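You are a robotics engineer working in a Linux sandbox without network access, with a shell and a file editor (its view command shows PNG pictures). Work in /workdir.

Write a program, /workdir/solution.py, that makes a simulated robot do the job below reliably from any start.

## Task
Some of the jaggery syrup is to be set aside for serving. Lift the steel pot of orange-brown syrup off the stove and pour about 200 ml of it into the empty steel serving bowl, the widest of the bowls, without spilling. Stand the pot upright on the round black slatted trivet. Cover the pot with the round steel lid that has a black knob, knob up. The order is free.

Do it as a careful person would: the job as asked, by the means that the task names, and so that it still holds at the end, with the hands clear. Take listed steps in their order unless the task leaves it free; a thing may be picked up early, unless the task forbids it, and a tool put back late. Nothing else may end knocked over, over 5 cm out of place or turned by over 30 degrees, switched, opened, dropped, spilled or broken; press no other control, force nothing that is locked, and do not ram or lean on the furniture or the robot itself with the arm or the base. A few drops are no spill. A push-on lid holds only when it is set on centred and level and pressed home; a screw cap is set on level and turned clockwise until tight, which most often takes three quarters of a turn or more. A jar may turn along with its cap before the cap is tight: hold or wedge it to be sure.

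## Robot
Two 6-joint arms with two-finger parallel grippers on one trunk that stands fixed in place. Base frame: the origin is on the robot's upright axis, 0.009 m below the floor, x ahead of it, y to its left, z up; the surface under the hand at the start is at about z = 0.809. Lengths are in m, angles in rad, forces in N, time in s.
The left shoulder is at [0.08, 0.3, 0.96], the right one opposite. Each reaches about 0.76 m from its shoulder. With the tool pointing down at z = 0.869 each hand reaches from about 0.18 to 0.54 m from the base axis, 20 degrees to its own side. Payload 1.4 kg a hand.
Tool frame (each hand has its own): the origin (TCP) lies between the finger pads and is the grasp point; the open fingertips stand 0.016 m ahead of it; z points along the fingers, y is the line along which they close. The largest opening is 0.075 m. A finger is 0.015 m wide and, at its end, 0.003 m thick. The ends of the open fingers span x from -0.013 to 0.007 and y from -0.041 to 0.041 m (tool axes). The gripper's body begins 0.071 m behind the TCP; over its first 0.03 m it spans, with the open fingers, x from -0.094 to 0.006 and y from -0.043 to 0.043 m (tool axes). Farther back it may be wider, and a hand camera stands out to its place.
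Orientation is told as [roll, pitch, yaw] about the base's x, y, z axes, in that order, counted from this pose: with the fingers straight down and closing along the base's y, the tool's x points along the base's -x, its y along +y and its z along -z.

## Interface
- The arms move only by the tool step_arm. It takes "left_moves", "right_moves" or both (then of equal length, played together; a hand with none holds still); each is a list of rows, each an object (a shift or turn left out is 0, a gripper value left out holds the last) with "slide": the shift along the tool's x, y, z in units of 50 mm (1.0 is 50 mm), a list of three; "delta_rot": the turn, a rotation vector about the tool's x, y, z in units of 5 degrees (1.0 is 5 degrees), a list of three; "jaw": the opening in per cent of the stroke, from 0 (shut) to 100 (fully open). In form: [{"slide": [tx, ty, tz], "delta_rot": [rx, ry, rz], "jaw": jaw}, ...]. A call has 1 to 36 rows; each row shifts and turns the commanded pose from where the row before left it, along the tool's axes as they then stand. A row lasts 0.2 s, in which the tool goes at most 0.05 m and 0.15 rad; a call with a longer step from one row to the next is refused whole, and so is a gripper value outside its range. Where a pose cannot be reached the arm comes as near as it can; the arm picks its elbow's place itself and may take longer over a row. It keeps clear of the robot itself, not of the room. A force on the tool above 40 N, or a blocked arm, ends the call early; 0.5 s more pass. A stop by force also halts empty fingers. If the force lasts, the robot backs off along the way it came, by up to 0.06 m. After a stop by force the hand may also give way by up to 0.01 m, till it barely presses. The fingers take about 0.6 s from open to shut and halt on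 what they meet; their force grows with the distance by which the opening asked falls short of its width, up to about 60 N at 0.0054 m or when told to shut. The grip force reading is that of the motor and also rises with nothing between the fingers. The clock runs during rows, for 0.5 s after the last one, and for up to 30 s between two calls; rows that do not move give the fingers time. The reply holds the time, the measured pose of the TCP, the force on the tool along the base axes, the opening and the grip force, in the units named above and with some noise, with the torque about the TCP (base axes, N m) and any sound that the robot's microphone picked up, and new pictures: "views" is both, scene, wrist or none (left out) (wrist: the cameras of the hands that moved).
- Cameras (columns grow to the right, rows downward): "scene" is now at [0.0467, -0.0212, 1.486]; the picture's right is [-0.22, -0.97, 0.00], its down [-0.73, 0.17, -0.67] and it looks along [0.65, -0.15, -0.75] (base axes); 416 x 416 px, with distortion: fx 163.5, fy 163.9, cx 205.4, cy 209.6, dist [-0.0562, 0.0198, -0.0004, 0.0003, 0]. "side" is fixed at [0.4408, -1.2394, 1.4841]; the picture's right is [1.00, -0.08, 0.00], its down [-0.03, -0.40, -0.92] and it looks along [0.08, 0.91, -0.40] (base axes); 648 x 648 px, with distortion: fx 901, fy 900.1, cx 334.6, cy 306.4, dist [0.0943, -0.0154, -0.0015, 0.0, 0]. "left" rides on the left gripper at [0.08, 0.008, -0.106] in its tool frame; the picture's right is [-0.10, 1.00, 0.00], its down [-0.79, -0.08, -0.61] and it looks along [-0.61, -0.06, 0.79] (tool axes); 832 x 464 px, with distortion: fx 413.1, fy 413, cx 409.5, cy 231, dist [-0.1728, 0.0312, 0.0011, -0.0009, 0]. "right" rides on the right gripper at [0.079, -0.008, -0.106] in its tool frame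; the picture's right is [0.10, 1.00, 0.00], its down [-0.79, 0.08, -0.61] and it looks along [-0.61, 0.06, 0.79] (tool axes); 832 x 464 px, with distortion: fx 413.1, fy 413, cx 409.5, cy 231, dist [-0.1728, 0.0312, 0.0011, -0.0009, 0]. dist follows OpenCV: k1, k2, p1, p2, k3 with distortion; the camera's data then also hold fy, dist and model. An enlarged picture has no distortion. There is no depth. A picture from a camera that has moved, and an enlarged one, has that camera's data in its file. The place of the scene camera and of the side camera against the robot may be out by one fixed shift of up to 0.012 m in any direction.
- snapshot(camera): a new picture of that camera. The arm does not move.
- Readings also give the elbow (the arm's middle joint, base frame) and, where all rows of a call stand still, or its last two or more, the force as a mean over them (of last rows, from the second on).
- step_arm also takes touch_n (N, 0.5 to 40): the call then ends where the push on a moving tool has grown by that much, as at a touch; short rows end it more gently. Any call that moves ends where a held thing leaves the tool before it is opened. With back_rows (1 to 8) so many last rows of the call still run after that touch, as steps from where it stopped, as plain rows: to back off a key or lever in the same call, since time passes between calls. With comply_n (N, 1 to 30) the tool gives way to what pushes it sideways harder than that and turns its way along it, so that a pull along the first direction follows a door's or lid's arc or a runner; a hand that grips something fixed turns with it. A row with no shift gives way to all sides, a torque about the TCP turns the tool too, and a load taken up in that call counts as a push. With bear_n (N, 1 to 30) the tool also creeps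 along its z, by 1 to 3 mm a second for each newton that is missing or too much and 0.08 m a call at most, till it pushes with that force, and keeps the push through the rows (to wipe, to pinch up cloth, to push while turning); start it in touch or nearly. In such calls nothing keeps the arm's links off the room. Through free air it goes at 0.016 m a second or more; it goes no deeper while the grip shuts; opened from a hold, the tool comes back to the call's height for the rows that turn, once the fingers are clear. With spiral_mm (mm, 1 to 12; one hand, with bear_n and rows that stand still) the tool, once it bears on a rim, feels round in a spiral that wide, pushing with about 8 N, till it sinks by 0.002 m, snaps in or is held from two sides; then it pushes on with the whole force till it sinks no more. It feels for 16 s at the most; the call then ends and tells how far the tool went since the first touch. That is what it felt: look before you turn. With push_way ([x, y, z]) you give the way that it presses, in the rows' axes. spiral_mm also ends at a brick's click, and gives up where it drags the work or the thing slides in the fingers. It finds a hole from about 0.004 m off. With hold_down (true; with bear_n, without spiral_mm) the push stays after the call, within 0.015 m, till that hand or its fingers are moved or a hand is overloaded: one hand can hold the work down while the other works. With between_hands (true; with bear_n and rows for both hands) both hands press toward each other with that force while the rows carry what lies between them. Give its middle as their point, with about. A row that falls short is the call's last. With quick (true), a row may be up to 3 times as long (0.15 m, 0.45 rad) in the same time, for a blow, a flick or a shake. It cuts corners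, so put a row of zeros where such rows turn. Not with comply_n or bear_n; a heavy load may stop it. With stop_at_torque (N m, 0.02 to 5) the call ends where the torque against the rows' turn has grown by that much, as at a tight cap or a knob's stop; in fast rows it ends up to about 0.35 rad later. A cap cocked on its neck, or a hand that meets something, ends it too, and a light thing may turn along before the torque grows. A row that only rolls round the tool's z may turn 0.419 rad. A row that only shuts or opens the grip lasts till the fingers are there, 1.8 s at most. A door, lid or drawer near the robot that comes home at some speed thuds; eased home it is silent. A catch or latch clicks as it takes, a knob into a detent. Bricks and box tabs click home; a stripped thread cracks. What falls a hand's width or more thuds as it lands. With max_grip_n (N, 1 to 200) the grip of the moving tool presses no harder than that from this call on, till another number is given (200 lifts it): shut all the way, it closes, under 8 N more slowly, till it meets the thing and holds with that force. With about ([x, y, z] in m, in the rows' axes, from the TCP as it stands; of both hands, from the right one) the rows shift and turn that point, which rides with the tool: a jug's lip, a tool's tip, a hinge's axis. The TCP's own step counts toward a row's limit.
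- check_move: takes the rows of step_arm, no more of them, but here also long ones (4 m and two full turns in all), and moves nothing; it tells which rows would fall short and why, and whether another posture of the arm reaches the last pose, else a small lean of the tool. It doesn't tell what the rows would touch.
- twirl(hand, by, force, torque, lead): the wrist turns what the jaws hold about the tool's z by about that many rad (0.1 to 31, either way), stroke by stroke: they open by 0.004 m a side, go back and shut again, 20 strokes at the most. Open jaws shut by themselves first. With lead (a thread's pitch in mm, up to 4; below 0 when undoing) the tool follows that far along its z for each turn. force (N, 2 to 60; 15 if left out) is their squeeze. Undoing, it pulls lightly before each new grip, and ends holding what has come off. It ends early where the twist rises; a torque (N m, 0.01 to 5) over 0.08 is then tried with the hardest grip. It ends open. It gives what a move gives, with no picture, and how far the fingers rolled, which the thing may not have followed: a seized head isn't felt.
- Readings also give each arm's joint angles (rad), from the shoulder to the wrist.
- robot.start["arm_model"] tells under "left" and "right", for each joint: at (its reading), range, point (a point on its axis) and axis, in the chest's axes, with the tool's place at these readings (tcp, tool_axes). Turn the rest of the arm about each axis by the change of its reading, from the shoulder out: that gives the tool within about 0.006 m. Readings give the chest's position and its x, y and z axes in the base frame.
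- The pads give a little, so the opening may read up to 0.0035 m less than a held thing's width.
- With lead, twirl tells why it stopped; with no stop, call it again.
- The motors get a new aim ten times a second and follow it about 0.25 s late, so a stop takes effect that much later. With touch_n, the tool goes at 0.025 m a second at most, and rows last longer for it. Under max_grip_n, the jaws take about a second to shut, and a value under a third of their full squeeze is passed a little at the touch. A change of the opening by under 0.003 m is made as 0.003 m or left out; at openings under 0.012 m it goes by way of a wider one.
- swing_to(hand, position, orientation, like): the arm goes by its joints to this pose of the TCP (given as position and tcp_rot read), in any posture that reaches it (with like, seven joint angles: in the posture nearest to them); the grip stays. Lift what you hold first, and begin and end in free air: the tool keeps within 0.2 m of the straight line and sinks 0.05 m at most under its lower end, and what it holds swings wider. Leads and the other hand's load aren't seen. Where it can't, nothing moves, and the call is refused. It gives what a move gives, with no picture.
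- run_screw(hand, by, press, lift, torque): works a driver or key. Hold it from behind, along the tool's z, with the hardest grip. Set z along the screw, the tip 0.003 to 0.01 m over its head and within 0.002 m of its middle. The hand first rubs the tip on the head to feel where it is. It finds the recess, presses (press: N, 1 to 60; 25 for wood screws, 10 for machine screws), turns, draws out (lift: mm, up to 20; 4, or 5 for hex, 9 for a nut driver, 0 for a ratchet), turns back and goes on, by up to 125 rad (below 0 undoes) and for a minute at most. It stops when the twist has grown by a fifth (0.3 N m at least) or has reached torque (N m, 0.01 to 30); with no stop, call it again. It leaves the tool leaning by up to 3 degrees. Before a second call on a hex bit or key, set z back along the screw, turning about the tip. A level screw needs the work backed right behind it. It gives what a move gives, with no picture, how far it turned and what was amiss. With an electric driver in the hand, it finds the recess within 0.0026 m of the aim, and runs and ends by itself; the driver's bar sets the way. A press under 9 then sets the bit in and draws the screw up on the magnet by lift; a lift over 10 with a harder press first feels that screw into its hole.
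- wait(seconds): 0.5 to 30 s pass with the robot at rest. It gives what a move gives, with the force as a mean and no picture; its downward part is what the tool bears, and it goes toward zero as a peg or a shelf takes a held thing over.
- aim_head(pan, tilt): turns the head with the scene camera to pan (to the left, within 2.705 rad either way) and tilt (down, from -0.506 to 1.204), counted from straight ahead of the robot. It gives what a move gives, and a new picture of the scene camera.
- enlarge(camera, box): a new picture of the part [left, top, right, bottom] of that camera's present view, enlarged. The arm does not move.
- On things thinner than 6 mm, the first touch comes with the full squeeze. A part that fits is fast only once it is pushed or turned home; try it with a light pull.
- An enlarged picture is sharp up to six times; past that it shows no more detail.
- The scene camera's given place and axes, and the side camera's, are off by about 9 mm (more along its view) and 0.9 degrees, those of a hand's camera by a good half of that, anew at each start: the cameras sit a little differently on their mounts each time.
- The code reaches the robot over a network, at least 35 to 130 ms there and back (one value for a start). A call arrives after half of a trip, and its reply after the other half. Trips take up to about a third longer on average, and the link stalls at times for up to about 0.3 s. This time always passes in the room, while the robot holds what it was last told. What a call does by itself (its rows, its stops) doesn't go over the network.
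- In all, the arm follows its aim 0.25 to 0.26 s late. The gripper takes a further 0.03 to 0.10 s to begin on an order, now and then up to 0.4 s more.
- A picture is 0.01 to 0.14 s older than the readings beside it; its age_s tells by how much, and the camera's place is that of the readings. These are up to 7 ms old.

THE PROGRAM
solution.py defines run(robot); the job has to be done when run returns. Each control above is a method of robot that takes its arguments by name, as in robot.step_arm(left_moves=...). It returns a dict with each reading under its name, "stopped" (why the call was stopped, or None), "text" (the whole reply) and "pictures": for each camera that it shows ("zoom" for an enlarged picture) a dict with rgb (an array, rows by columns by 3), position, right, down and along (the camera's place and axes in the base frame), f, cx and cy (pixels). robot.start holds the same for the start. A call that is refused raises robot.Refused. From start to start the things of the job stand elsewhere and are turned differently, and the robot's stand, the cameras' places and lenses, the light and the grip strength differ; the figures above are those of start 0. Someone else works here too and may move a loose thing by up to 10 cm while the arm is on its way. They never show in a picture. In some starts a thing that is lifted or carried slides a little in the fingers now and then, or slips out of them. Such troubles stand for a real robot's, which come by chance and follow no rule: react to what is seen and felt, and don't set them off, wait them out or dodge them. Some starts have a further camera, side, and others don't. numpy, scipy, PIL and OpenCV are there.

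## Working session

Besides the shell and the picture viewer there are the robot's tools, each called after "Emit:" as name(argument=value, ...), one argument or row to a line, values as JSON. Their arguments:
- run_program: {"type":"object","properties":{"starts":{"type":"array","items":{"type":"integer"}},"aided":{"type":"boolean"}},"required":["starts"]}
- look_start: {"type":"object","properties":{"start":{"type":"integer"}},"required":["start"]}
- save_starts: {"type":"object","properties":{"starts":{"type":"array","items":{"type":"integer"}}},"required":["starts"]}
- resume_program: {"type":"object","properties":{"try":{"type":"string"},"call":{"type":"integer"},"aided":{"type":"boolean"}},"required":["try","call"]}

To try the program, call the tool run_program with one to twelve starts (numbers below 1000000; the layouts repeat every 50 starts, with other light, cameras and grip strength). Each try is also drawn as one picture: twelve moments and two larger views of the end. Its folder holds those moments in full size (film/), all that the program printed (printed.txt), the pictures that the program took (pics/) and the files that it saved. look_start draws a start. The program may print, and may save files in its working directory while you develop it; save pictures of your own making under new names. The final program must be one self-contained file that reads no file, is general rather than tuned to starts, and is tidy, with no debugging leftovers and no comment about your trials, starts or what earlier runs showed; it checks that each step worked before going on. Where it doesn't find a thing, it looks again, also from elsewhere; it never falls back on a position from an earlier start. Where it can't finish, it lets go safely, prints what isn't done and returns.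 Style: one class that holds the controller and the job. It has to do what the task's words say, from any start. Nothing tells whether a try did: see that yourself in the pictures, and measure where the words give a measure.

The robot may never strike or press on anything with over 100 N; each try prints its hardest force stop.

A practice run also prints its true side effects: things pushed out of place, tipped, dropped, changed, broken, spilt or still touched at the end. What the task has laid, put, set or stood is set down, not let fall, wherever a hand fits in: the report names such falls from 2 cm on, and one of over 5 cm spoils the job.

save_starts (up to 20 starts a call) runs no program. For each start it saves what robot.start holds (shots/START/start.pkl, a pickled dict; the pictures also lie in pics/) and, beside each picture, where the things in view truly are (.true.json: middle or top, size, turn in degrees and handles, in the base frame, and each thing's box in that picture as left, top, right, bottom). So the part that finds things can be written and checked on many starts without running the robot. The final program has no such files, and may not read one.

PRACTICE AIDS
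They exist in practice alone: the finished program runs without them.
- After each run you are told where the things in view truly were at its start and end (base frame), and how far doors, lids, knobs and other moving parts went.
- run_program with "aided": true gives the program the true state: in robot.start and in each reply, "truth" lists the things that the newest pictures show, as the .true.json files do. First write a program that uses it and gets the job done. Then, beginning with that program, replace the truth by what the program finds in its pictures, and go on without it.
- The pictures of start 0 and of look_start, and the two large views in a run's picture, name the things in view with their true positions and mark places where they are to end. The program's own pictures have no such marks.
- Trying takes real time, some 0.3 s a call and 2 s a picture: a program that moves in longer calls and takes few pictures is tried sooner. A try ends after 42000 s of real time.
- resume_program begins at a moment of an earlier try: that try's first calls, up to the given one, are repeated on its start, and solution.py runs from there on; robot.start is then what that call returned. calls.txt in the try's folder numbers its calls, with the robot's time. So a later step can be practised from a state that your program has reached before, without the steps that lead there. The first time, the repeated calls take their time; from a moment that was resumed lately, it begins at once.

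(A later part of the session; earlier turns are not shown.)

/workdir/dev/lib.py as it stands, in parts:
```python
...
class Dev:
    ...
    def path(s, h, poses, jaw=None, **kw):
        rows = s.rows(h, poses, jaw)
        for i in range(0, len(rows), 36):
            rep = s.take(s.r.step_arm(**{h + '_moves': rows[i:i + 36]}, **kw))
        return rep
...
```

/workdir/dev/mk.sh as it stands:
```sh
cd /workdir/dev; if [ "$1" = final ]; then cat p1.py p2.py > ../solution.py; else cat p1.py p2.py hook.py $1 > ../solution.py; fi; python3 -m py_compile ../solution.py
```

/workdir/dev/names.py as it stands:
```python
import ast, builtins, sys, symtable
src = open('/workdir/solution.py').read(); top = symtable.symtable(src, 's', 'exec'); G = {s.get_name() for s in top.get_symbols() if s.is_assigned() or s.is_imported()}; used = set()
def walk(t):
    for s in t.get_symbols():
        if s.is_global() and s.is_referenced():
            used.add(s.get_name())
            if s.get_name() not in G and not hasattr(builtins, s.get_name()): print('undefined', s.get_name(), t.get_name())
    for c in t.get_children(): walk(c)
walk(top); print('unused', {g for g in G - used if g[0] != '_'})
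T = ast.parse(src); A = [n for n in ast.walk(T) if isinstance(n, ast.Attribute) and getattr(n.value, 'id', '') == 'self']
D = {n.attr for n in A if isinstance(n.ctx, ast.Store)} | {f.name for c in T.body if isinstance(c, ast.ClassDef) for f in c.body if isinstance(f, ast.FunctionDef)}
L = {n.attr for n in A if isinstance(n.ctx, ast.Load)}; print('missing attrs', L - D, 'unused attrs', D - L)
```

```bash
cd /workdir; sed -n '/>> stand_pot/,$p' runs/053_start46/log.txt | sed -E 's/ dq .* W/ W/' | cut -c1-200 | head -75
```

```text
>> stand_pot # 77 []
  #78 fit trivet [0.4965 0.0512 0.7887] d [0 0 -0] n [0 -0] lean 0.0 seen 0.56 TRUE [0.483, 0.059, 0.807] tilt 0 yaw -101.0 [0.799, 0.814]
!! trivet still there True
>> carry_over # 78 [-0.07898406293149979]
    #79 mv l t108.0 to [0.632 0.23 1.07] room 0 bend 1.74 err [0 1 -4] W 5.8 F [-1.9, 0.1, -4.7] gap 0.0026
  #80 fit pot [0.7399 0.2499 1.0498] d [-9 3 3] n [-17.7 1.4] lean 17.7 seen 0.83 TRUE [0.735, 0.258, 1.042] tilt 18 yaw -64.0 [0.968, 1.116]
  DROOP pot 4 gap 0.0026 force 54.3
  #82 fit trivet [0.5505 -0.3191 0.7019] d [57 -41 -87] n [0.4 -0.3] lean 0.5 seen 0.93 TRUE [0.483, 0.059, 0.807] tilt 0 yaw -101.0 [0.799, 0.814]
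  #83 fit trivet [0.4967 0.0511 0.7878] d [-3 -1 -1] n [0.4 -0.2] lean 0.4 seen 0.93 TRUE [0.483, 0.059, 0.807] tilt 0 yaw -101.0 [0.799, 0.814]
>> carry_over # 83 [np.float64(-0.1480462343221808)]
    #84 mv l t114.6 to [0.397 0.039 1.076] room 3 bend 2.15 err [-0 1 9] W 4.4 F [3.7, -3.5, -7.5] gap 0.0026
  #85 fit pot [0.5038 0.0544 1.0717] d [-2 2 8] n [-14.9 2.3] lean 15.1 seen 0.86 TRUE [0.5, 0.061, 1.061] tilt 15 yaw -68.0 [0.993, 1.13]
  DROOP pot 2 gap 0.0026 force 55.0
  #86 fit trivet [0.4967 0.051 0.7878] d [-0 -0 0] n [0.4 -0.2] lean 0.4 seen 0.32 TRUE [0.483, 0.059, 0.807] tilt 0 yaw -101.0 [0.799, 0.814]
    #87 mv l t118.3 to [0.386 0.021 0.953] room 7 bend 2.03 err [1 -4 -1] W 5.6 F [-1.3, 4.7, -4.0] gap 0.0026
    #88 mv l t120.1 to [0.386 0.021 0.92] room 7 bend 2.03 err [-1 0 -2] W 6.5 F [-1.0, 2.3, -3.3] gap 0.0026
  #89 fit pot [0.4889 0.0529 0.8878] d [-7 2 6] n [-0.7 -0.6] lean 0.9 seen 0.88 TRUE [0.476, 0.061, 0.876] tilt 1 yaw -58.0 [0.837, 0.915]
  DROOP pot 1 gap 0.0026 force 55.1
    #90 mv l t121.9 to [0.393 0.019 0.916] room 8 bend 2.00 err [-1 -1 2] W 5.1 F [-3.4, 3.1, -5.6] gap 0.0026
  #91 fit pot [0.4943 0.0488 0.8858] d [-2 -1 -1] n [-0.6 0.5] lean 0.8 seen 0.89 TRUE [0.482, 0.056, 0.874] tilt 1 yaw -57.0 [0.835, 0.912]
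  DROOP pot 1 gap 0.0026 force 55.4
>> set_down # 91 []
    #92 mv l t125.4 to [0.394 0.021 0.896] room 8 bend 2.00 err [1 -0 -0] W 5.1 F [-2.0, 2.6, -2.3] gap 0.0026
    #93 mv l t128.8 to [0.394 0.021 0.89] room 7 bend 2.00 err [1 -3 3] W 0.0 F [-1.3, 1.0, 1.8] gap 0.0026
>> withdraw # 93 []
    #96 mv l t134.4 to [0.353 0.017 0.898] room 2 bend 2.06 err [1 0 2] W 0.0 F [2.4, -1.4, -1.9] gap 0.0596
>> park # 96 []
    #97 mv l t137.0 to [0.353 0.017 1] room 20 bend 1.60 err [-0 4 2] W 0.0 F [0.2, 0.0, -2.6] gap 0.0596
  #100 fit pot [0.4989 0.0513 0.8634] d [-1 -1 2] n [0.1 0.1] lean 0.1 seen 0.89 TRUE [0.485, 0.059, 0.852] tilt 0 yaw -57.0 [0.814, 0.889]
>> park # 100 []
  #103 fit lid [0.4435 0.2844 0.7796] d [-3 -2 0] n [-0 -0] lean 0.0 seen 1.00 TRUE [0.428, 0.292, 0.813] tilt 0 yaw -169.0 [0.799, 0.826]
>> cover_pot # 103 []
>> take_lid # 103 []
  #105 fit lid [0.4435 0.2844 0.7795] d [-2 -2 0] n [-0 -0] lean 0.1 seen 1.00 TRUE [0.428, 0.292, 0.813] tilt 0 yaw -169.0 [0.799, 0.826]
    #107 mv l t152.6 to [0.54 0.281 1.15] room 56 bend 1.23 err [-2 0 -0] W 0.0 F [-1.7, 1.0, -1.3] gap 0.0746
    #108 mv l t156.4 to [0.425 0.285 0.877] room 48 bend 1.90 err [-1 -0 0] W 0.0 F [-3.4, -0.1, 1.7] gap 0.0746
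  #109 fit lid [0.4334 0.2924 0.8093] d [-10 8 30] n [-1.7 -1] lean 2.0 seen 0.67 TRUE [0.428, 0.292, 0.813] tilt 0 yaw -169.0 [0.799, 0.826]
    #110 mv l t158.1 to [0.412 0.292 0.867] room 41 bend 2.01 err [-0 2 2] W 0.0 F [4.0, -1.1, -0.4] gap 0.0746
  #111 fit lid [0.4331 0.2934 0.8106] d [2 2 2] n [-1.8 -1.2] lean 2.2 seen 0.73 TRUE [0.428, 0.292, 0.813] tilt 0 yaw -169.0 [0.799, 0.826]
    #113 mv l t162.5 to [0.427 0.292 0.828] room 40 bend 2.02 err [0 1 -1] W 0.0 F [0.5, 0.5, 2.8] gap 0.0526
>> grasp # 113 ['lid', -0.04041965139311511]
  #115 fit lid [0.4436 0.2853 0.7795] d [0 1 -0] n [-0 -0] lean 0.1 seen 0.76 TRUE [0.428, 0.293, 0.813] tilt 0 yaw -169.0 [0.799, 0.826]
>> take_weight # 115 []
    #116 mv l t166.1 to [0.428 0.293 0.833] room 41 bend 2.01 err [-0 0 0] W 1.7 F [-0.1, 0.5, -4.5] gap 0.0245
    #117 mv l t167.5 to [0.428 0.293 0.839] room 42 bend 2.00 err [2 0 0] W 1.6 F [-0.1, 0.7, -3.3] gap 0.0245
    #118 mv l t170.3 to [0.408 0.294 0.956] room 48 bend 1.77 err [-0 0 -1] W 1.6 F [-0.8, -0.5, -5.2] gap 0.0245
  #119 fit lid [0.4228 0.2858 0.9072] d [-1 0 -1] n [-0 -0.1] lean 0.1 seen 0.77 TRUE [0.407, 0.293, 0.94] tilt 0 yaw -169.0 [0.927, 0.954]
  DROOP lid -0 gap 0.0245 force 54.8
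   !! 120 step_arm stopped in row 14 (left hand): the held thing left the tool; the commanded pose is now the measured one ['heard: thud']
    #120 mv l t174.3 to [0.454 0.231 0.957] room 45 bend 1.54 err [1 -0 4] W 0.0 F [0.6, 0.8, -0.1] gap 0.0
XX cover_pot RuntimeError('the load left the fingers')
>> park # 120 []
    #121 mv l t175.8 to [0.455 0.231 1] room 36 bend 1.39 err [-3 -2 -3] W 0.0 F [-0.8, 0.0, -3.4] gap 0.0
  #124 fit lid [0.4651 0.2266 0.7796] d [1 -5 0] n [-0 -0] lean 0.1 seen 0.98 TRUE [0.45, 0.234, 0.813] tilt 0 yaw 162.0 [0.799, 0.826]
>> cover_pot # 124 []
>> take_lid # 124 []
  #126 fit lid [0.4651 0.2266 0.7796] d [1 -5 0] n [-0.1 -0] lean 0.1 seen 0.98 TRUE [0.45, 0.234, 0.813] tilt 0 yaw 162.0 [0.799, 0.826]
    #128 mv l t188.3 to [0.532 0.214 1.15] room 56 bend 1.23 err [2 -0 1] W 0.0 F [2.1, 0.4, 2.4] gap 0.075
    #129 mv l t192.1 to [0.446 0.23 0.878] room 54 bend 1.78 err [-1 0 1] W 0.0 F [-0.2, 0.0, 2.5] gap 0.075
  #130 fit lid [0.456 0.234 0.8098] d [-9 7 30] n [-2 -0.6] lean 2.1 seen 0.67 TRUE [0.45, 0.234, 0.813] tilt 0 yaw 162.0 [0.799, 0.826]
    #131 mv l t193.8 to [0.435 0.237 0.867] room 48 bend 1.89 err [-1 -0 -1] W 0.0 F [4.4, -1.1, -0.4] gap 0.075
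  #132 fit lid [0.4556 0.2338 0.8106] d [2 0 1] n [-2 -0.8] lean 2.2 seen 0.71 TRUE [0.45, 0.234, 0.813] tilt 0 yaw 162.0 [0.799, 0.826]
    #134 mv l t198.1 to [0.45 0.234 0.828] room 47 bend 1.90 err [-2 -0 -1] W 0.0 F [-1.2, 0.9, 2.1] gap 0.053
>> grasp # 134 ['lid', -0.1789267983258896]
  #136 fit lid [0.4656 0.2278 0.7796] d [0 1 -0] n [-0.1 -0] lean 0.1 seen 0.72 TRUE [0.45, 0.235, 0.813] tilt 0 yaw 162.0 [0.799, 0.826]
>> take_weight # 136 []
    #137 mv l t201.7 to [0.449 0.234 0.833] room 48 bend 1.89 err [-1 0 1] W 1.7 F [0.0, 1.1, -3.9] gap 0.0245
    #138 mv l t204.7 to [0.432 0.28 0.839] room 43 bend 1.98 err [1 1 2] W 1.7 F [2.8, -0.4, -1.5] gap 0.0245
    #139 mv l t207.5 to [0.412 0.284 0.955] room 48 bend 1.76 err [-0 -0 -1] W 1.6 F [0.6, -0.6, -4.2] gap 0.0245
  #140 fit lid [0.4283 0.2753 0.9062] d [0 -1 -1] n [-0 0.2] lean 0.2 seen 0.69 TRUE [0.413, 0.283, 0.939] tilt 0 yaw 162.0 [0.925, 0.953]
  DROOP lid -0 gap 0.0245 force 55.0
    #141 mv l t210.7 to [0.453 0.231 0.957] room 45 bend 1.55 err [1 1 -1] W 1.5 F [-4.4, 0.8, -2.8] gap 0.0245
  #142 fit lid [0.4694 0.2255 0.907] d [-0 3 -0] n [0.6 0.3] lean 0.6 seen 0.82 TRUE [0.454, 0.233, 0.941] tilt 1 yaw 143.0 [0.926, 0.956]
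  DROOP lid 0 gap 0.0245 force 54.5
  #143 fit pot [0.4988 0.0513 0.8634] d [-0 -0 -0] n [0.1 0.1] lean 0.1 seen 0.89 TRUE [0.485, 0.059, 0.852] tilt 0 yaw -57.0 [0.814, 0.889]
```

```bash
cd /workdir; sh dev/mk.sh final; cp solution.py dev/final_v10.py; awk 'length>120' solution.py | wc -l; python3 dev/names.py; grep -n -i -E "truth|pickle|open\(|debug|hook" solution.py; tail -4 solution.py
```

```text
0
unused {'run'}
missing attrs set() unused attrs {'run', '__init__'}


def run(robot):
    SyrupServer(robot).run()
```

Emit:
run_program(
  starts=[1001,2006,3012,4017,5024,6029,7033,8040,9045,10046],
)

```text
start 1001: the program ran to its end; ended at 197 s after 127 calls; force stops 0; side effects: none; picture: runs/054_start1001/film.png
truly, at the start (base frame, m): steel pot middle [0.759, -0.069, 0.991], turned -92.0 degrees; steel serving bowl middle [0.397, -0.246, 0.836], turned 14.0 degrees; trivet middle [0.512, -0.059, 0.817], turned 75.0 degrees; steel pot lid middle [0.403, 0.19, 0.822], turned 20.0 degrees; rear burner knob middle [0.602, -0.288, 0.864], turned to 0.0 degrees (shut 0.0, open 170.0); wire strainer middle [0.617, 0.299, 0.833], turned -89.0 degrees; right burner knob middle [0.595, -0.453, 0.864], turned to 0.0 degrees (shut 0.0, open 170.0); left burner knob middle [0.608, -0.123, 0.864], turned to 0.0 degrees (shut 0.0, open 170.0); pot tongs middle [0.714, 0.2, 0.814], turned -84.0 degrees; tongs arm middle [0.733, 0.187, 0.816], turned to 9.0 degrees (shut 0.0, open 32.0); small steel bowl middle [0.769, 0.436, 0.828], turned -92.0 degrees; pan support middle [0.742, -0.519, 0.933], turned -92.0 degrees; small steel bowl middle [0.82, 0.314, 0.828], turned -92.0 degrees; burner head middle [0.759, -0.069, 0.927],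 turned -92.0 degrees; pan support middle [0.761, -0.071, 0.933], turned -92.0 degrees; pressure cooker middle [0.716, -0.576, 1.012], turned -114.0 degrees
truly, at the end (base frame, m): steel pot middle [0.515, -0.059, 0.861], turned -75.0 degrees; steel serving bowl middle [0.397, -0.246, 0.836], turned 14.0 degrees; trivet middle [0.512, -0.059, 0.817], turned 75.0 degrees; steel pot lid middle [0.516, -0.06, 0.908], turned 1.0 degrees
truly, parts that move: rear burner knob turns from 0 (shut) to 170 (open) degrees: 0 at the start, 0 to 0 on the way, 0 at the end; right burner knob turns from 0 (shut) to 170 (open) degrees: 0 at the start, 0 to 0 on the way, 0 at the end; left burner knob turns from 0 (shut) to 170 (open) degrees: 0 at the start, 0 to 0 on the way, 0 at the end; tongs arm turns from 0 (shut) to 32 (open) degrees: 9 at the start, 9 to 9 on the way, 9 at the end; left vessel cupboard door turns from 0 (shut) to 108 (open) degrees: 0 at the start, 0 to 0 on the way, 0 at the end
Done: about 202 ml are in the bowl, and the covered pot stands on the trivet.

start 2006: the program ran to its end; ended at 190 s after 125 calls; force stops 0; side effects: none; picture: runs/054_start2006/film.png
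truly, at the start (base frame, m): steel pot middle [0.744, -0.043, 0.981], turned -89.0 degrees; steel serving bowl middle [0.408, -0.234, 0.826], turned -4.0 degrees; trivet middle [0.458, -0.063, 0.806], turned 1.0 degrees; steel pot lid middle [0.351, 0.178, 0.812], turned -40.0 degrees; rear burner knob middle [0.596, -0.269, 0.854], turned to 0.0 degrees (shut 0.0, open 170.0); wire strainer middle [0.584, 0.318, 0.823], turned -86.0 degrees; left burner knob middle [0.595, -0.104, 0.854], turned to 0.0 degrees (shut 0.0, open 170.0); pot tongs middle [0.686, 0.223, 0.804], turned -81.0 degrees; tongs arm middle [0.705, 0.212, 0.806], turned to 9.0 degrees (shut 0.0, open 32.0); small steel bowl middle [0.786, 0.343, 0.818], turned -89.0 degrees; pan support middle [0.748, -0.493, 0.923], turned -89.0 degrees; burner head middle [0.748, -0.493, 0.916], turned -89.0 degrees; pressure cooker middle [0.725, -0.552, 1.001], turned -111.0 degrees; burner head middle [0.744, -0.043, 0.916], turned -89.0 degrees; pan support middle [0.745, -0.045, 0.923], turned -89.0 degrees
truly, at the end (base frame, m): steel pot middle [0.459, -0.063, 0.851], turned -83.0 degrees; steel serving bowl middle [0.408, -0.234, 0.826], turned -4.0 degrees; trivet middle [0.458, -0.063, 0.806], turned 1.0 degrees; steel pot lid middle [0.458, -0.064, 0.897], turned -58.0 degrees
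truly, parts that move: rear burner knob turns from 0 (shut) to 170 (open) degrees: 0 at the start, 0 to 0 on the way, 0 at the end; left burner knob turns from 0 (shut) to 170 (open) degrees: 0 at the start, 0 to 0 on the way, 0 at the end; tongs arm turns from 0 (shut) to 32 (open) degrees: 9 at the start, 9 to 9 on the way, 9 at the end; right burner knob turns from 0 (shut) to 170 (open) degrees: 0 at the start, 0 to 0 on the way, 0 at the end; left vessel cupboard door turns from 0 (shut) to 108 (open) degrees: 0 at the start, 0 to 0 on the way, 0 at the end
Done: about 197 ml are in the bowl, and the covered pot stands on the trivet.

start 3012: the program ran to its end; ended at 191 s after 129 calls; force stops 0; side effects: none; picture: runs/054_start3012/film.png
truly, at the start (base frame, m): steel pot middle [0.714, 0.003, 0.973], turned -87.0 degrees; steel serving bowl middle [0.395, -0.194, 0.818], turned -66.0 degrees; trivet middle [0.384, 0.021, 0.798], turned 0.0 degrees; steel pot lid middle [0.346, 0.238, 0.804], turned -161.0 degrees; wire strainer middle [0.54, 0.357, 0.815], turned -84.0 degrees; rear burner knob middle [0.576, -0.23, 0.846], turned to 0.0 degrees (shut 0.0, open 170.0); pot tongs middle [0.646, 0.266, 0.796], turned -79.0 degrees; tongs arm middle [0.665, 0.256, 0.798], turned to 9.0 degrees (shut 0.0, open 32.0); left burner knob middle [0.568, -0.065, 0.846], turned to 0.0 degrees (shut 0.0, open 170.0); small steel bowl middle [0.68, 0.507, 0.81], turned -87.0 degrees; small steel bowl middle [0.741, 0.389, 0.81], turned -87.0 degrees; pan support middle [0.736, -0.447, 0.915], turned -87.0 degrees; pressure cooker middle [0.716, -0.507, 0.994], turned -109.0 degrees; burner head middle [0.714, 0.003, 0.908], turned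 -87.0 degrees; pan support middle [0.716, 0.0, 0.915], turned -87.0 degrees; burner head middle [0.831, -0.217, 0.908], turned -87.0 degrees
truly, at the end (base frame, m): steel pot middle [0.385, 0.02, 0.843], turned -75.0 degrees; steel serving bowl middle [0.395, -0.194, 0.818], turned -66.0 degrees; trivet middle [0.384, 0.021, 0.798], turned 0.0 degrees; steel pot lid middle [0.382, 0.022, 0.889], turned 171.0 degrees
truly, parts that move: rear burner knob turns from 0 (shut) to 170 (open) degrees: 0 at the start, 0 to 0 on the way, 0 at the end; tongs arm turns from 0 (shut) to 32 (open) degrees: 9 at the start, 9 to 9 on the way, 9 at the end; left burner knob turns from 0 (shut) to 170 (open) degrees: 0 at the start, 0 to 0 on the way, 0 at the end; right burner knob turns from 0 (shut) to 170 (open) degrees: 0 at the start, 0 to 0 on the way, 0 at the end; left vessel cupboard door turns from 0 (shut) to 108 (open) degrees: 0 at the start, 0 to 0 on the way, 0 at the end
Done: about 207 ml are in the bowl, and the covered pot stands on the trivet.

start 4017: the program ran to its end; ended at 206 s after 135 calls; force stops 0; side effects: none; picture: runs/054_start4017/film.png
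truly, at the start (base frame, m): steel pot middle [0.735, -0.042, 0.981], turned -96.0 degrees; steel serving bowl middle [0.369, -0.249, 0.826], turned 7.0 degrees; trivet middle [0.362, 0.001, 0.807], turned -172.0 degrees; steel pot lid middle [0.359, 0.26, 0.812], turned -114.0 degrees; rear burner knob middle [0.562, -0.249, 0.854], turned to 0.0 degrees (shut 0.0, open 170.0); right burner knob middle [0.544, -0.413, 0.854], turned to 0.0 degrees (shut 0.0, open 170.0); wire strainer middle [0.62, 0.335, 0.823], turned -93.0 degrees; left burner knob middle [0.58, -0.085, 0.854], turned to 0.0 degrees (shut 0.0, open 170.0); pot tongs middle [0.71, 0.229, 0.804], turned -88.0 degrees; pan support middle [0.686, -0.489, 0.923], turned -96.0 degrees; tongs arm middle [0.727, 0.215, 0.806], turned to 9.0 degrees (shut 0.0, open 32.0); pressure cooker middle [0.656, -0.545, 1.002], turned -118.0 degrees; pan support middle [0.815, -0.278, 0.923], turned -96.0 degrees; burner head middle [0.816, -0.277, 0.916], turned -96.0 degrees; small steel bowl middle [0.782, 0.461, 0.818], turned -96.0 degrees; pan support middle [0.736, -0.045, 0.923], turned -96.0 degrees
truly, at the end (base frame, m): steel pot middle [0.367, -0.001, 0.851], turned -95.0 degrees; steel serving bowl middle [0.369, -0.249, 0.826], turned 7.0 degrees; trivet middle [0.362, 0.001, 0.807], turned -172.0 degrees; steel pot lid middle [0.366, -0.002, 0.898], turned -151.0 degrees
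truly, parts that move: rear burner knob turns from 0 (shut) to 170 (open) degrees: 0 at the start, 0 to 0 on the way, 0 at the end; right burner knob turns from 0 (shut) to 170 (open) degrees: 0 at the start, 0 to 0 on the way, 0 at the end; left burner knob turns from 0 (shut) to 170 (open) degrees: 0 at the start, 0 to 0 on the way, 0 at the end; tongs arm turns from 0 (shut) to 32 (open) degrees: 9 at the start, 9 to 9 on the way, 9 at the end; left vessel cupboard door turns from 0 (shut) to 108 (open) degrees: 0 at the start, 0 to 0 on the way, 0 at the end
Done: about 207 ml are in the bowl, and the covered pot stands on the trivet.

start 5024: the program ran to its end; ended at 183 s after 117 calls; force stops 0; side effects: none; picture: runs/054_start5024/film.png
truly, at the start (base frame, m): steel pot middle [0.739, -0.077, 0.982], turned -85.0 degrees; steel serving bowl middle [0.419, -0.322, 0.827], turned -147.0 degrees; trivet middle [0.445, -0.11, 0.808], turned 100.0 degrees; steel pot lid middle [0.347, 0.172, 0.813], turned 145.0 degrees; wire strainer middle [0.553, 0.271, 0.824], turned -82.0 degrees; rear burner knob middle [0.61, -0.314, 0.855], turned to 0.0 degrees (shut 0.0, open 170.0); left burner knob middle [0.596, -0.15, 0.855], turned to 0.0 degrees (shut 0.0, open 170.0); right burner knob middle [0.624, -0.478, 0.855], turned to 0.0 degrees (shut 0.0, open 170.0); pot tongs middle [0.662, 0.184, 0.805], turned -77.0 degrees; tongs arm middle [0.682, 0.174, 0.807], turned to 9.0 degrees (shut 0.0, open 32.0); small steel bowl middle [0.687, 0.425, 0.819], turned -85.0 degrees; small steel bowl middle [0.752, 0.31, 0.819], turned -85.0 degrees; steel plate middle [0.578, 0.647, 0.81], turned -85.0 degrees; burner head middle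 [0.739, -0.077, 0.918], turned -85.0 degrees; pan support middle [0.741, -0.079, 0.924], turned -85.0 degrees; pan support middle [0.777, -0.526, 0.924], turned -85.0 degrees
truly, at the end (base frame, m): steel pot middle [0.445, -0.112, 0.852], turned -83.0 degrees; steel serving bowl middle [0.419, -0.322, 0.827], turned -147.0 degrees; trivet middle [0.445, -0.11, 0.808], turned 100.0 degrees; steel pot lid middle [0.444, -0.112, 0.899], turned 123.0 degrees
truly, parts that move: rear burner knob turns from 0 (shut) to 170 (open) degrees: 0 at the start, 0 to 0 on the way, 0 at the end; left burner knob turns from 0 (shut) to 170 (open) degrees: 0 at the start, 0 to 0 on the way, 0 at the end; right burner knob turns from 0 (shut) to 170 (open) degrees: 0 at the start, 0 to 0 on the way, 0 at the end; tongs arm turns from 0 (shut) to 32 (open) degrees: 9 at the start, 9 to 9 on the way, 9 at the end; left vessel cupboard door turns from 0 (shut) to 108 (open) degrees: 0 at the start, 0 to 0 on the way, 0 at the end
Done: about 198 ml are in the bowl, and the covered pot stands on the trivet.

start 6029: the program ran to its end; ended at 186 s after 127 calls; force stops 0; side effects: none; picture: runs/054_start6029/film.png
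truly, at the start (base frame, m): steel pot middle [0.75, -0.021, 0.989], turned -93.0 degrees; steel serving bowl middle [0.411, -0.301, 0.834], turned -129.0 degrees; trivet middle [0.45, -0.088, 0.814], turned -81.0 degrees; steel pot lid middle [0.384, 0.308, 0.82], turned 136.0 degrees; rear burner knob middle [0.59, -0.239, 0.862], turned to 0.0 degrees (shut 0.0, open 170.0); right burner knob middle [0.583, -0.404, 0.862], turned to 0.0 degrees (shut 0.0, open 170.0); wire strainer middle [0.61, 0.348, 0.831], turned -90.0 degrees; left burner knob middle [0.598, -0.074, 0.862], turned to 0.0 degrees (shut 0.0, open 170.0); pot tongs middle [0.707, 0.248, 0.812], turned -85.0 degrees; tongs arm middle [0.725, 0.235, 0.814], turned to 9.0 degrees (shut 0.0, open 32.0); pan support middle [0.729, -0.471, 0.931], turned -93.0 degrees; burner head middle [0.729, -0.471, 0.924], turned -93.0 degrees; pressure cooker middle [0.703, -0.528, 1.01], turned -115.0 degrees; small steel bowl middle [0.763, 0.484, 0.826], turned -93.0 degrees; small steel bowl middle [0.813, 0.361, 0.826], turned -93.0 degrees
truly, at the end (base frame, m): steel pot middle [0.451, -0.091, 0.859], turned -89.0 degrees; steel serving bowl middle [0.411, -0.301, 0.834], turned -129.0 degrees; trivet middle [0.45, -0.088, 0.814], turned -81.0 degrees; steel pot lid middle [0.449, -0.092, 0.905], turned 90.0 degrees
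truly, parts that move: rear burner knob turns from 0 (shut) to 170 (open) degrees: 0 at the start, 0 to 0 on the way, 0 at the end; right burner knob turns from 0 (shut) to 170 (open) degrees: 0 at the start, 0 to 0 on the way, 0 at the end; left burner knob turns from 0 (shut) to 170 (open) degrees: 0 at the start, 0 to 0 on the way, 0 at the end; tongs arm turns from 0 (shut) to 32 (open) degrees: 9 at the start, 9 to 9 on the way, 9 at the end; left vessel cupboard door turns from 0 (shut) to 108 (open) degrees: 0 at the start, 0 to 0 on the way, 0 at the end
Done: about 198 ml are in the bowl, and the covered pot stands on the trivet.

start 7033: the program ran to its end; ended at 185 s after 125 calls; force stops 0; side effects: none; picture: runs/054_start7033/film.png
truly, at the start (base frame, m): steel pot middle [0.765, 0.007, 0.992], turned -91.0 degrees; steel serving bowl middle [0.413, -0.254, 0.837], turned 6.0 degrees; trivet middle [0.512, -0.006, 0.817], turned 124.0 degrees; steel pot lid middle [0.408, 0.302, 0.823], turned -136.0 degrees; right burner knob middle [0.61, -0.381, 0.865], turned to 0.0 degrees (shut 0.0, open 170.0); rear burner knob middle [0.613, -0.216, 0.865], turned to 0.0 degrees (shut 0.0, open 170.0); wire strainer middle [0.614, 0.372, 0.834], turned -88.0 degrees; pot tongs middle [0.713, 0.275, 0.815], turned -83.0 degrees; left burner knob middle [0.615, -0.051, 0.865], turned to 0.0 degrees (shut 0.0, open 170.0); tongs arm middle [0.732, 0.263, 0.817], turned to 9.0 degrees (shut 0.0, open 32.0); pan support middle [0.759, -0.443, 0.934], turned -91.0 degrees; burner head middle [0.759, -0.443, 0.927], turned -91.0 degrees; pressure cooker middle [0.734, -0.501, 1.013], turned -113.0 degrees; small steel bowl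 middle [0.763, 0.512, 0.829], turned -91.0 degrees; small steel bowl middle [0.816, 0.392, 0.829], turned -91.0 degrees
truly, at the end (base frame, m): steel pot middle [0.513, -0.01, 0.862], turned -73.0 degrees; steel serving bowl middle [0.413, -0.254, 0.837], turned 6.0 degrees; trivet middle [0.512, -0.006, 0.817], turned 124.0 degrees; steel pot lid middle [0.511, -0.009, 0.908], turned -171.0 degrees
truly, parts that move: right burner knob turns from 0 (shut) to 170 (open) degrees: 0 at the start, 0 to 0 on the way, 0 at the end; rear burner knob turns from 0 (shut) to 170 (open) degrees: 0 at the start, 0 to 0 on the way, 0 at the end; left burner knob turns from 0 (shut) to 170 (open) degrees: 0 at the start, 0 to 0 on the way, 0 at the end; tongs arm turns from 0 (shut) to 32 (open) degrees: 9 at the start, 9 to 9 on the way, 9 at the end; left vessel cupboard door turns from 0 (shut) to 108 (open) degrees: 0 at the start, 0 to 0 on the way, 0 at the end
Done: about 202 ml are in the bowl, and the covered pot stands on the trivet.

start 8040: the program ran to its end; ended at 199 s after 131 calls; force stops 0; side effects: none; picture: runs/054_start8040/film.png
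truly, at the start (base frame, m): steel pot middle [0.752, 0.019, 0.976], turned -86.0 degrees; steel serving bowl middle [0.54, -0.291, 0.822], turned 29.0 degrees; trivet middle [0.503, -0.014, 0.802], turned -167.0 degrees; steel pot lid middle [0.356, 0.271, 0.808], turned -104.0 degrees; wire strainer middle [0.571, 0.369, 0.819], turned -83.0 degrees; rear burner knob middle [0.62, -0.217, 0.849], turned to 0.0 degrees (shut 0.0, open 170.0); right burner knob middle [0.632, -0.381, 0.849], turned to 0.0 degrees (shut 0.0, open 170.0); pot tongs middle [0.678, 0.281, 0.8], turned -78.0 degrees; tongs arm middle [0.698, 0.27, 0.802], turned to 9.0 degrees (shut 0.0, open 32.0); left burner knob middle [0.608, -0.052, 0.849], turned to 0.0 degrees (shut 0.0, open 170.0); small steel bowl middle [0.707, 0.522, 0.814], turned -86.0 degrees; small steel bowl middle [0.77, 0.406, 0.814], turned -86.0 degrees; pan support middle [0.785, -0.43, 0.919], turned -86.0 degrees; pressure cooker middle [0.765, -0.491, 0.997], turned -108.0 degrees
truly, at the end (base frame, m): steel pot middle [0.504, -0.015, 0.847], turned -60.0 degrees; steel serving bowl middle [0.54, -0.291, 0.822], turned 29.0 degrees; trivet middle [0.503, -0.014, 0.802], turned -167.0 degrees; steel pot lid middle [0.504, -0.016, 0.893], turned -134.0 degrees
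truly, parts that move: rear burner knob turns from 0 (shut) to 170 (open) degrees: 0 at the start, 0 to 0 on the way, 0 at the end; right burner knob turns from 0 (shut) to 170 (open) degrees: 0 at the start, 0 to 0 on the way, 0 at the end; tongs arm turns from 0 (shut) to 32 (open) degrees: 9 at the start, 9 to 9 on the way, 9 at the end; left burner knob turns from 0 (shut) to 170 (open) degrees: 0 at the start, 0 to 0 on the way, 0 at the end; left vessel cupboard door turns from 0 (shut) to 108 (open) degrees: 0 at the start, 0 to 0 on the way, 0 at the end
Done: about 205 ml are in the bowl, and the covered pot stands on the trivet.

start 9045: the program ran to its end; ended at 278 s after 177 calls; force stops 0; side effects: none; picture: runs/054_start9045/film.png
truly, at the start (base frame, m): steel pot middle [0.736, 0.051, 0.979], turned -83.0 degrees; steel serving bowl middle [0.393, -0.225, 0.824], turned 42.0 degrees; trivet middle [0.468, -0.014, 0.804], turned -72.0 degrees; steel pot lid middle [0.34, 0.2, 0.81], turned -89.0 degrees; wire strainer middle [0.54, 0.394, 0.821], turned -80.0 degrees; right burner knob middle [0.632, -0.353, 0.852], turned to 0.0 degrees (shut 0.0, open 170.0); rear burner knob middle [0.613, -0.189, 0.852], turned to 0.0 degrees (shut 0.0, open 170.0); pot tongs middle [0.651, 0.31, 0.802], turned -75.0 degrees; tongs arm middle [0.671, 0.301, 0.804], turned to 9.0 degrees (shut 0.0, open 32.0); left burner knob middle [0.594, -0.025, 0.852], turned to 0.0 degrees (shut 0.0, open 170.0); small steel bowl middle [0.669, 0.552, 0.816], turned -83.0 degrees; pan support middle [0.787, -0.396, 0.921], turned -83.0 degrees; pressure cooker middle [0.77, -0.457, 0.999], turned -105.0 degrees; burner head middle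 [0.736, 0.051, 0.914], turned -83.0 degrees; pan support middle [0.738, 0.049, 0.921], turned -83.0 degrees
truly, at the end (base frame, m): steel pot middle [0.468, -0.013, 0.849], turned -76.0 degrees; steel serving bowl middle [0.393, -0.225, 0.824], turned 42.0 degrees; trivet middle [0.468, -0.014, 0.804], turned -72.0 degrees; steel pot lid middle [0.467, -0.013, 0.895], turned -104.0 degrees
truly, parts that move: right burner knob turns from 0 (shut) to 170 (open) degrees: 0 at the start, 0 to 0 on the way, 0 at the end; rear burner knob turns from 0 (shut) to 170 (open) degrees: 0 at the start, 0 to 0 on the way, 0 at the end; tongs arm turns from 0 (shut) to 32 (open) degrees: 9 at the start, 9 to 9 on the way, 9 at the end; left burner knob turns from 0 (shut) to 170 (open) degrees: 0 at the start, 0 to 0 on the way, 0 at the end; left vessel cupboard door turns from 0 (shut) to 108 (open) degrees: 0 at the start, 0 to 0 on the way, 0 at the end
Done: about 200 ml are in the bowl, and the covered pot stands on the trivet.

start 10046: the program ran to its end; ended at 187 s after 126 calls; force stops 0; side effects: none; picture: runs/054_start10046/film.png
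truly, at the start (base frame, m): steel pot middle [0.76, 0.014, 0.984], turned -95.0 degrees; steel serving bowl middle [0.459, -0.262, 0.83], turned 118.0 degrees; trivet middle [0.483, 0.059, 0.81], turned -101.0 degrees; steel pot lid middle [0.428, 0.292, 0.816], turned -169.0 degrees; rear burner knob middle [0.59, -0.196, 0.857], turned to 0.0 degrees (shut 0.0, open 170.0); wire strainer middle [0.639, 0.39, 0.827], turned -92.0 degrees; left burner knob middle [0.606, -0.031, 0.857], turned to 0.0 degrees (shut 0.0, open 170.0); pot tongs middle [0.731, 0.285, 0.808], turned -87.0 degrees; pan support middle [0.717, -0.434, 0.927], turned -95.0 degrees; tongs arm middle [0.749, 0.271, 0.81], turned to 9.0 degrees (shut 0.0, open 32.0); pressure cooker middle [0.688, -0.49, 1.005], turned -117.0 degrees; sponge middle [0.69, -0.617, 0.819]
truly, at the end (base frame, m): steel pot middle [0.486, 0.057, 0.855], turned -62.0 degrees; steel serving bowl middle [0.459, -0.262, 0.83], turned 118.0 degrees; trivet middle [0.483, 0.059, 0.81], turned -101.0 degrees; steel pot lid middle [0.484, 0.057, 0.901], turned 162.0 degrees
truly, parts that move: rear burner knob turns from 0 (shut) to 170 (open) degrees: 0 at the start, 0 to 0 on the way, 0 at the end; left burner knob turns from 0 (shut) to 170 (open) degrees: 0 at the start, 0 to 0 on the way, 0 at the end; tongs arm turns from 0 (shut) to 32 (open) degrees: 9 at the start, 9 to 9 on the way, 9 at the end; right burner knob turns from 0 (shut) to 170 (open) degrees: 0 at the start, 0 to 0 on the way, 0 at the end; left vessel cupboard door turns from 0 (shut) to 108 (open) degrees: 0 at the start, 0 to 0 on the way, 0 at the end
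Done: about 209 ml are in the bowl, and the covered pot stands on the trivet.
```

```bash
cd /workdir; cmp solution.py runs/054_start9045/solution.py && echo same; for d in runs/054_*; do echo $d swings $(grep -c swing $d/calls.txt) looks $(grep -c aim_head $d/calls.txt); done; awk '{printf "%s:%s ", $1, substr($4,1,2)}' runs/054_start9045/calls.txt | sed -E 's/[0-9]+:(st|en) /\1 /g'; echo; python3 - <<'E'
import glob,os
from PIL import Image, ImageDraw
ds=sorted(glob.glob('runs/054_*'))
M=Image.new('RGB',(1600,400+2*200+200))
for i,d in enumerate(ds):
    im=Image.open(sorted(glob.glob(d+'/pics/*scene.png'))[-1]).convert('RGB').crop((150,175,310,275)).resize((320,200),Image.LANCZOS)
    ImageDraw.Draw(im).text((4,4),d[9:],fill='red'); M.paste(im,(320*(i%5),200*(i//5)))
d='runs/054_start9045'
fs=[f for f in sorted(glob.glob(d+'/pics/*.png')) if '000_' not in f]
sel=[f for f in fs if 'scene' not in f]
for i,f in enumerate(sel[7:17]+sel[-14:]):
    im=Image.open(f).convert('RGB').resize((200,200)); ImageDraw.Draw(im).text((4,4),os.path.basename(f),fill='red'); M.paste(im,(200*(i%8),400+200*(i//8)))
M.save('/tmp/chk.png')
E
```

```text
same
runs/054_start1001 swings 7 looks 9
runs/054_start10046 swings 7 looks 9
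runs/054_start2006 swings 7 looks 9
runs/054_start3012 swings 7 looks 9
runs/054_start4017 swings 7 looks 9
runs/054_start5024 swings 7 looks 9
runs/054_start6029 swings 7 looks 9
runs/054_start7033 swings 7 looks 9
runs/054_start8040 swings 7 looks 9
runs/054_start9045 swings 10 looks 15
st 2:sw st 4:sw 5:ai en 7:ai en 9:ai en 11:ai en 13:sw 14:sw 15:ai en st st 19:sn st 21:sn st st en st st st en st en st st en st en en st st en st en st en st en st en st en st en st en st en st en st en st en st en st en st en st 69:wa st st st en en en en st en en st st en st en st st st st st st 91:sw 92:ai en 94:sw 95:ai en 97:ai en st st st 102:sn st 104:sn st st st en st st st st 113:sw 114:ai en 116:ai en st st st 121:sn st 123:sn st 125:sw 126:ai en 128:ai en st st st 133:sn st 135:sn st st st en st st st st 144:sw 145:ai en 147:ai en st st st 152:sn st 154:sn st st st en st st st en st en en st en st st st st st st st 175:sw 176:ai en 
```

View /tmp/chk.png

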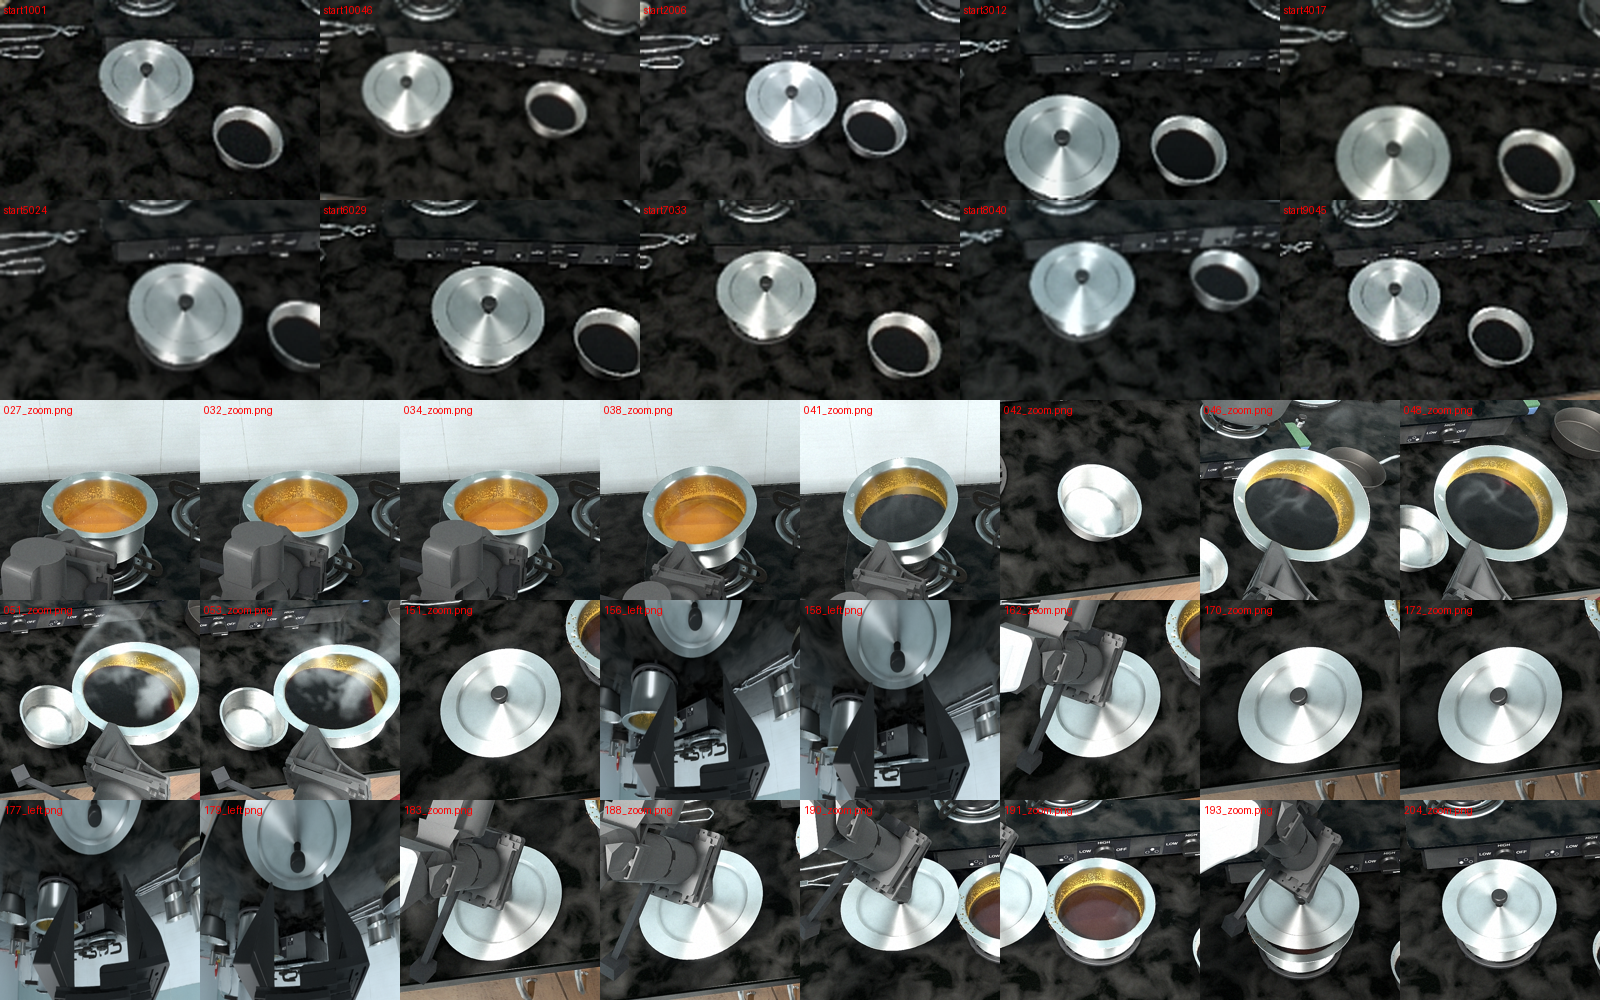

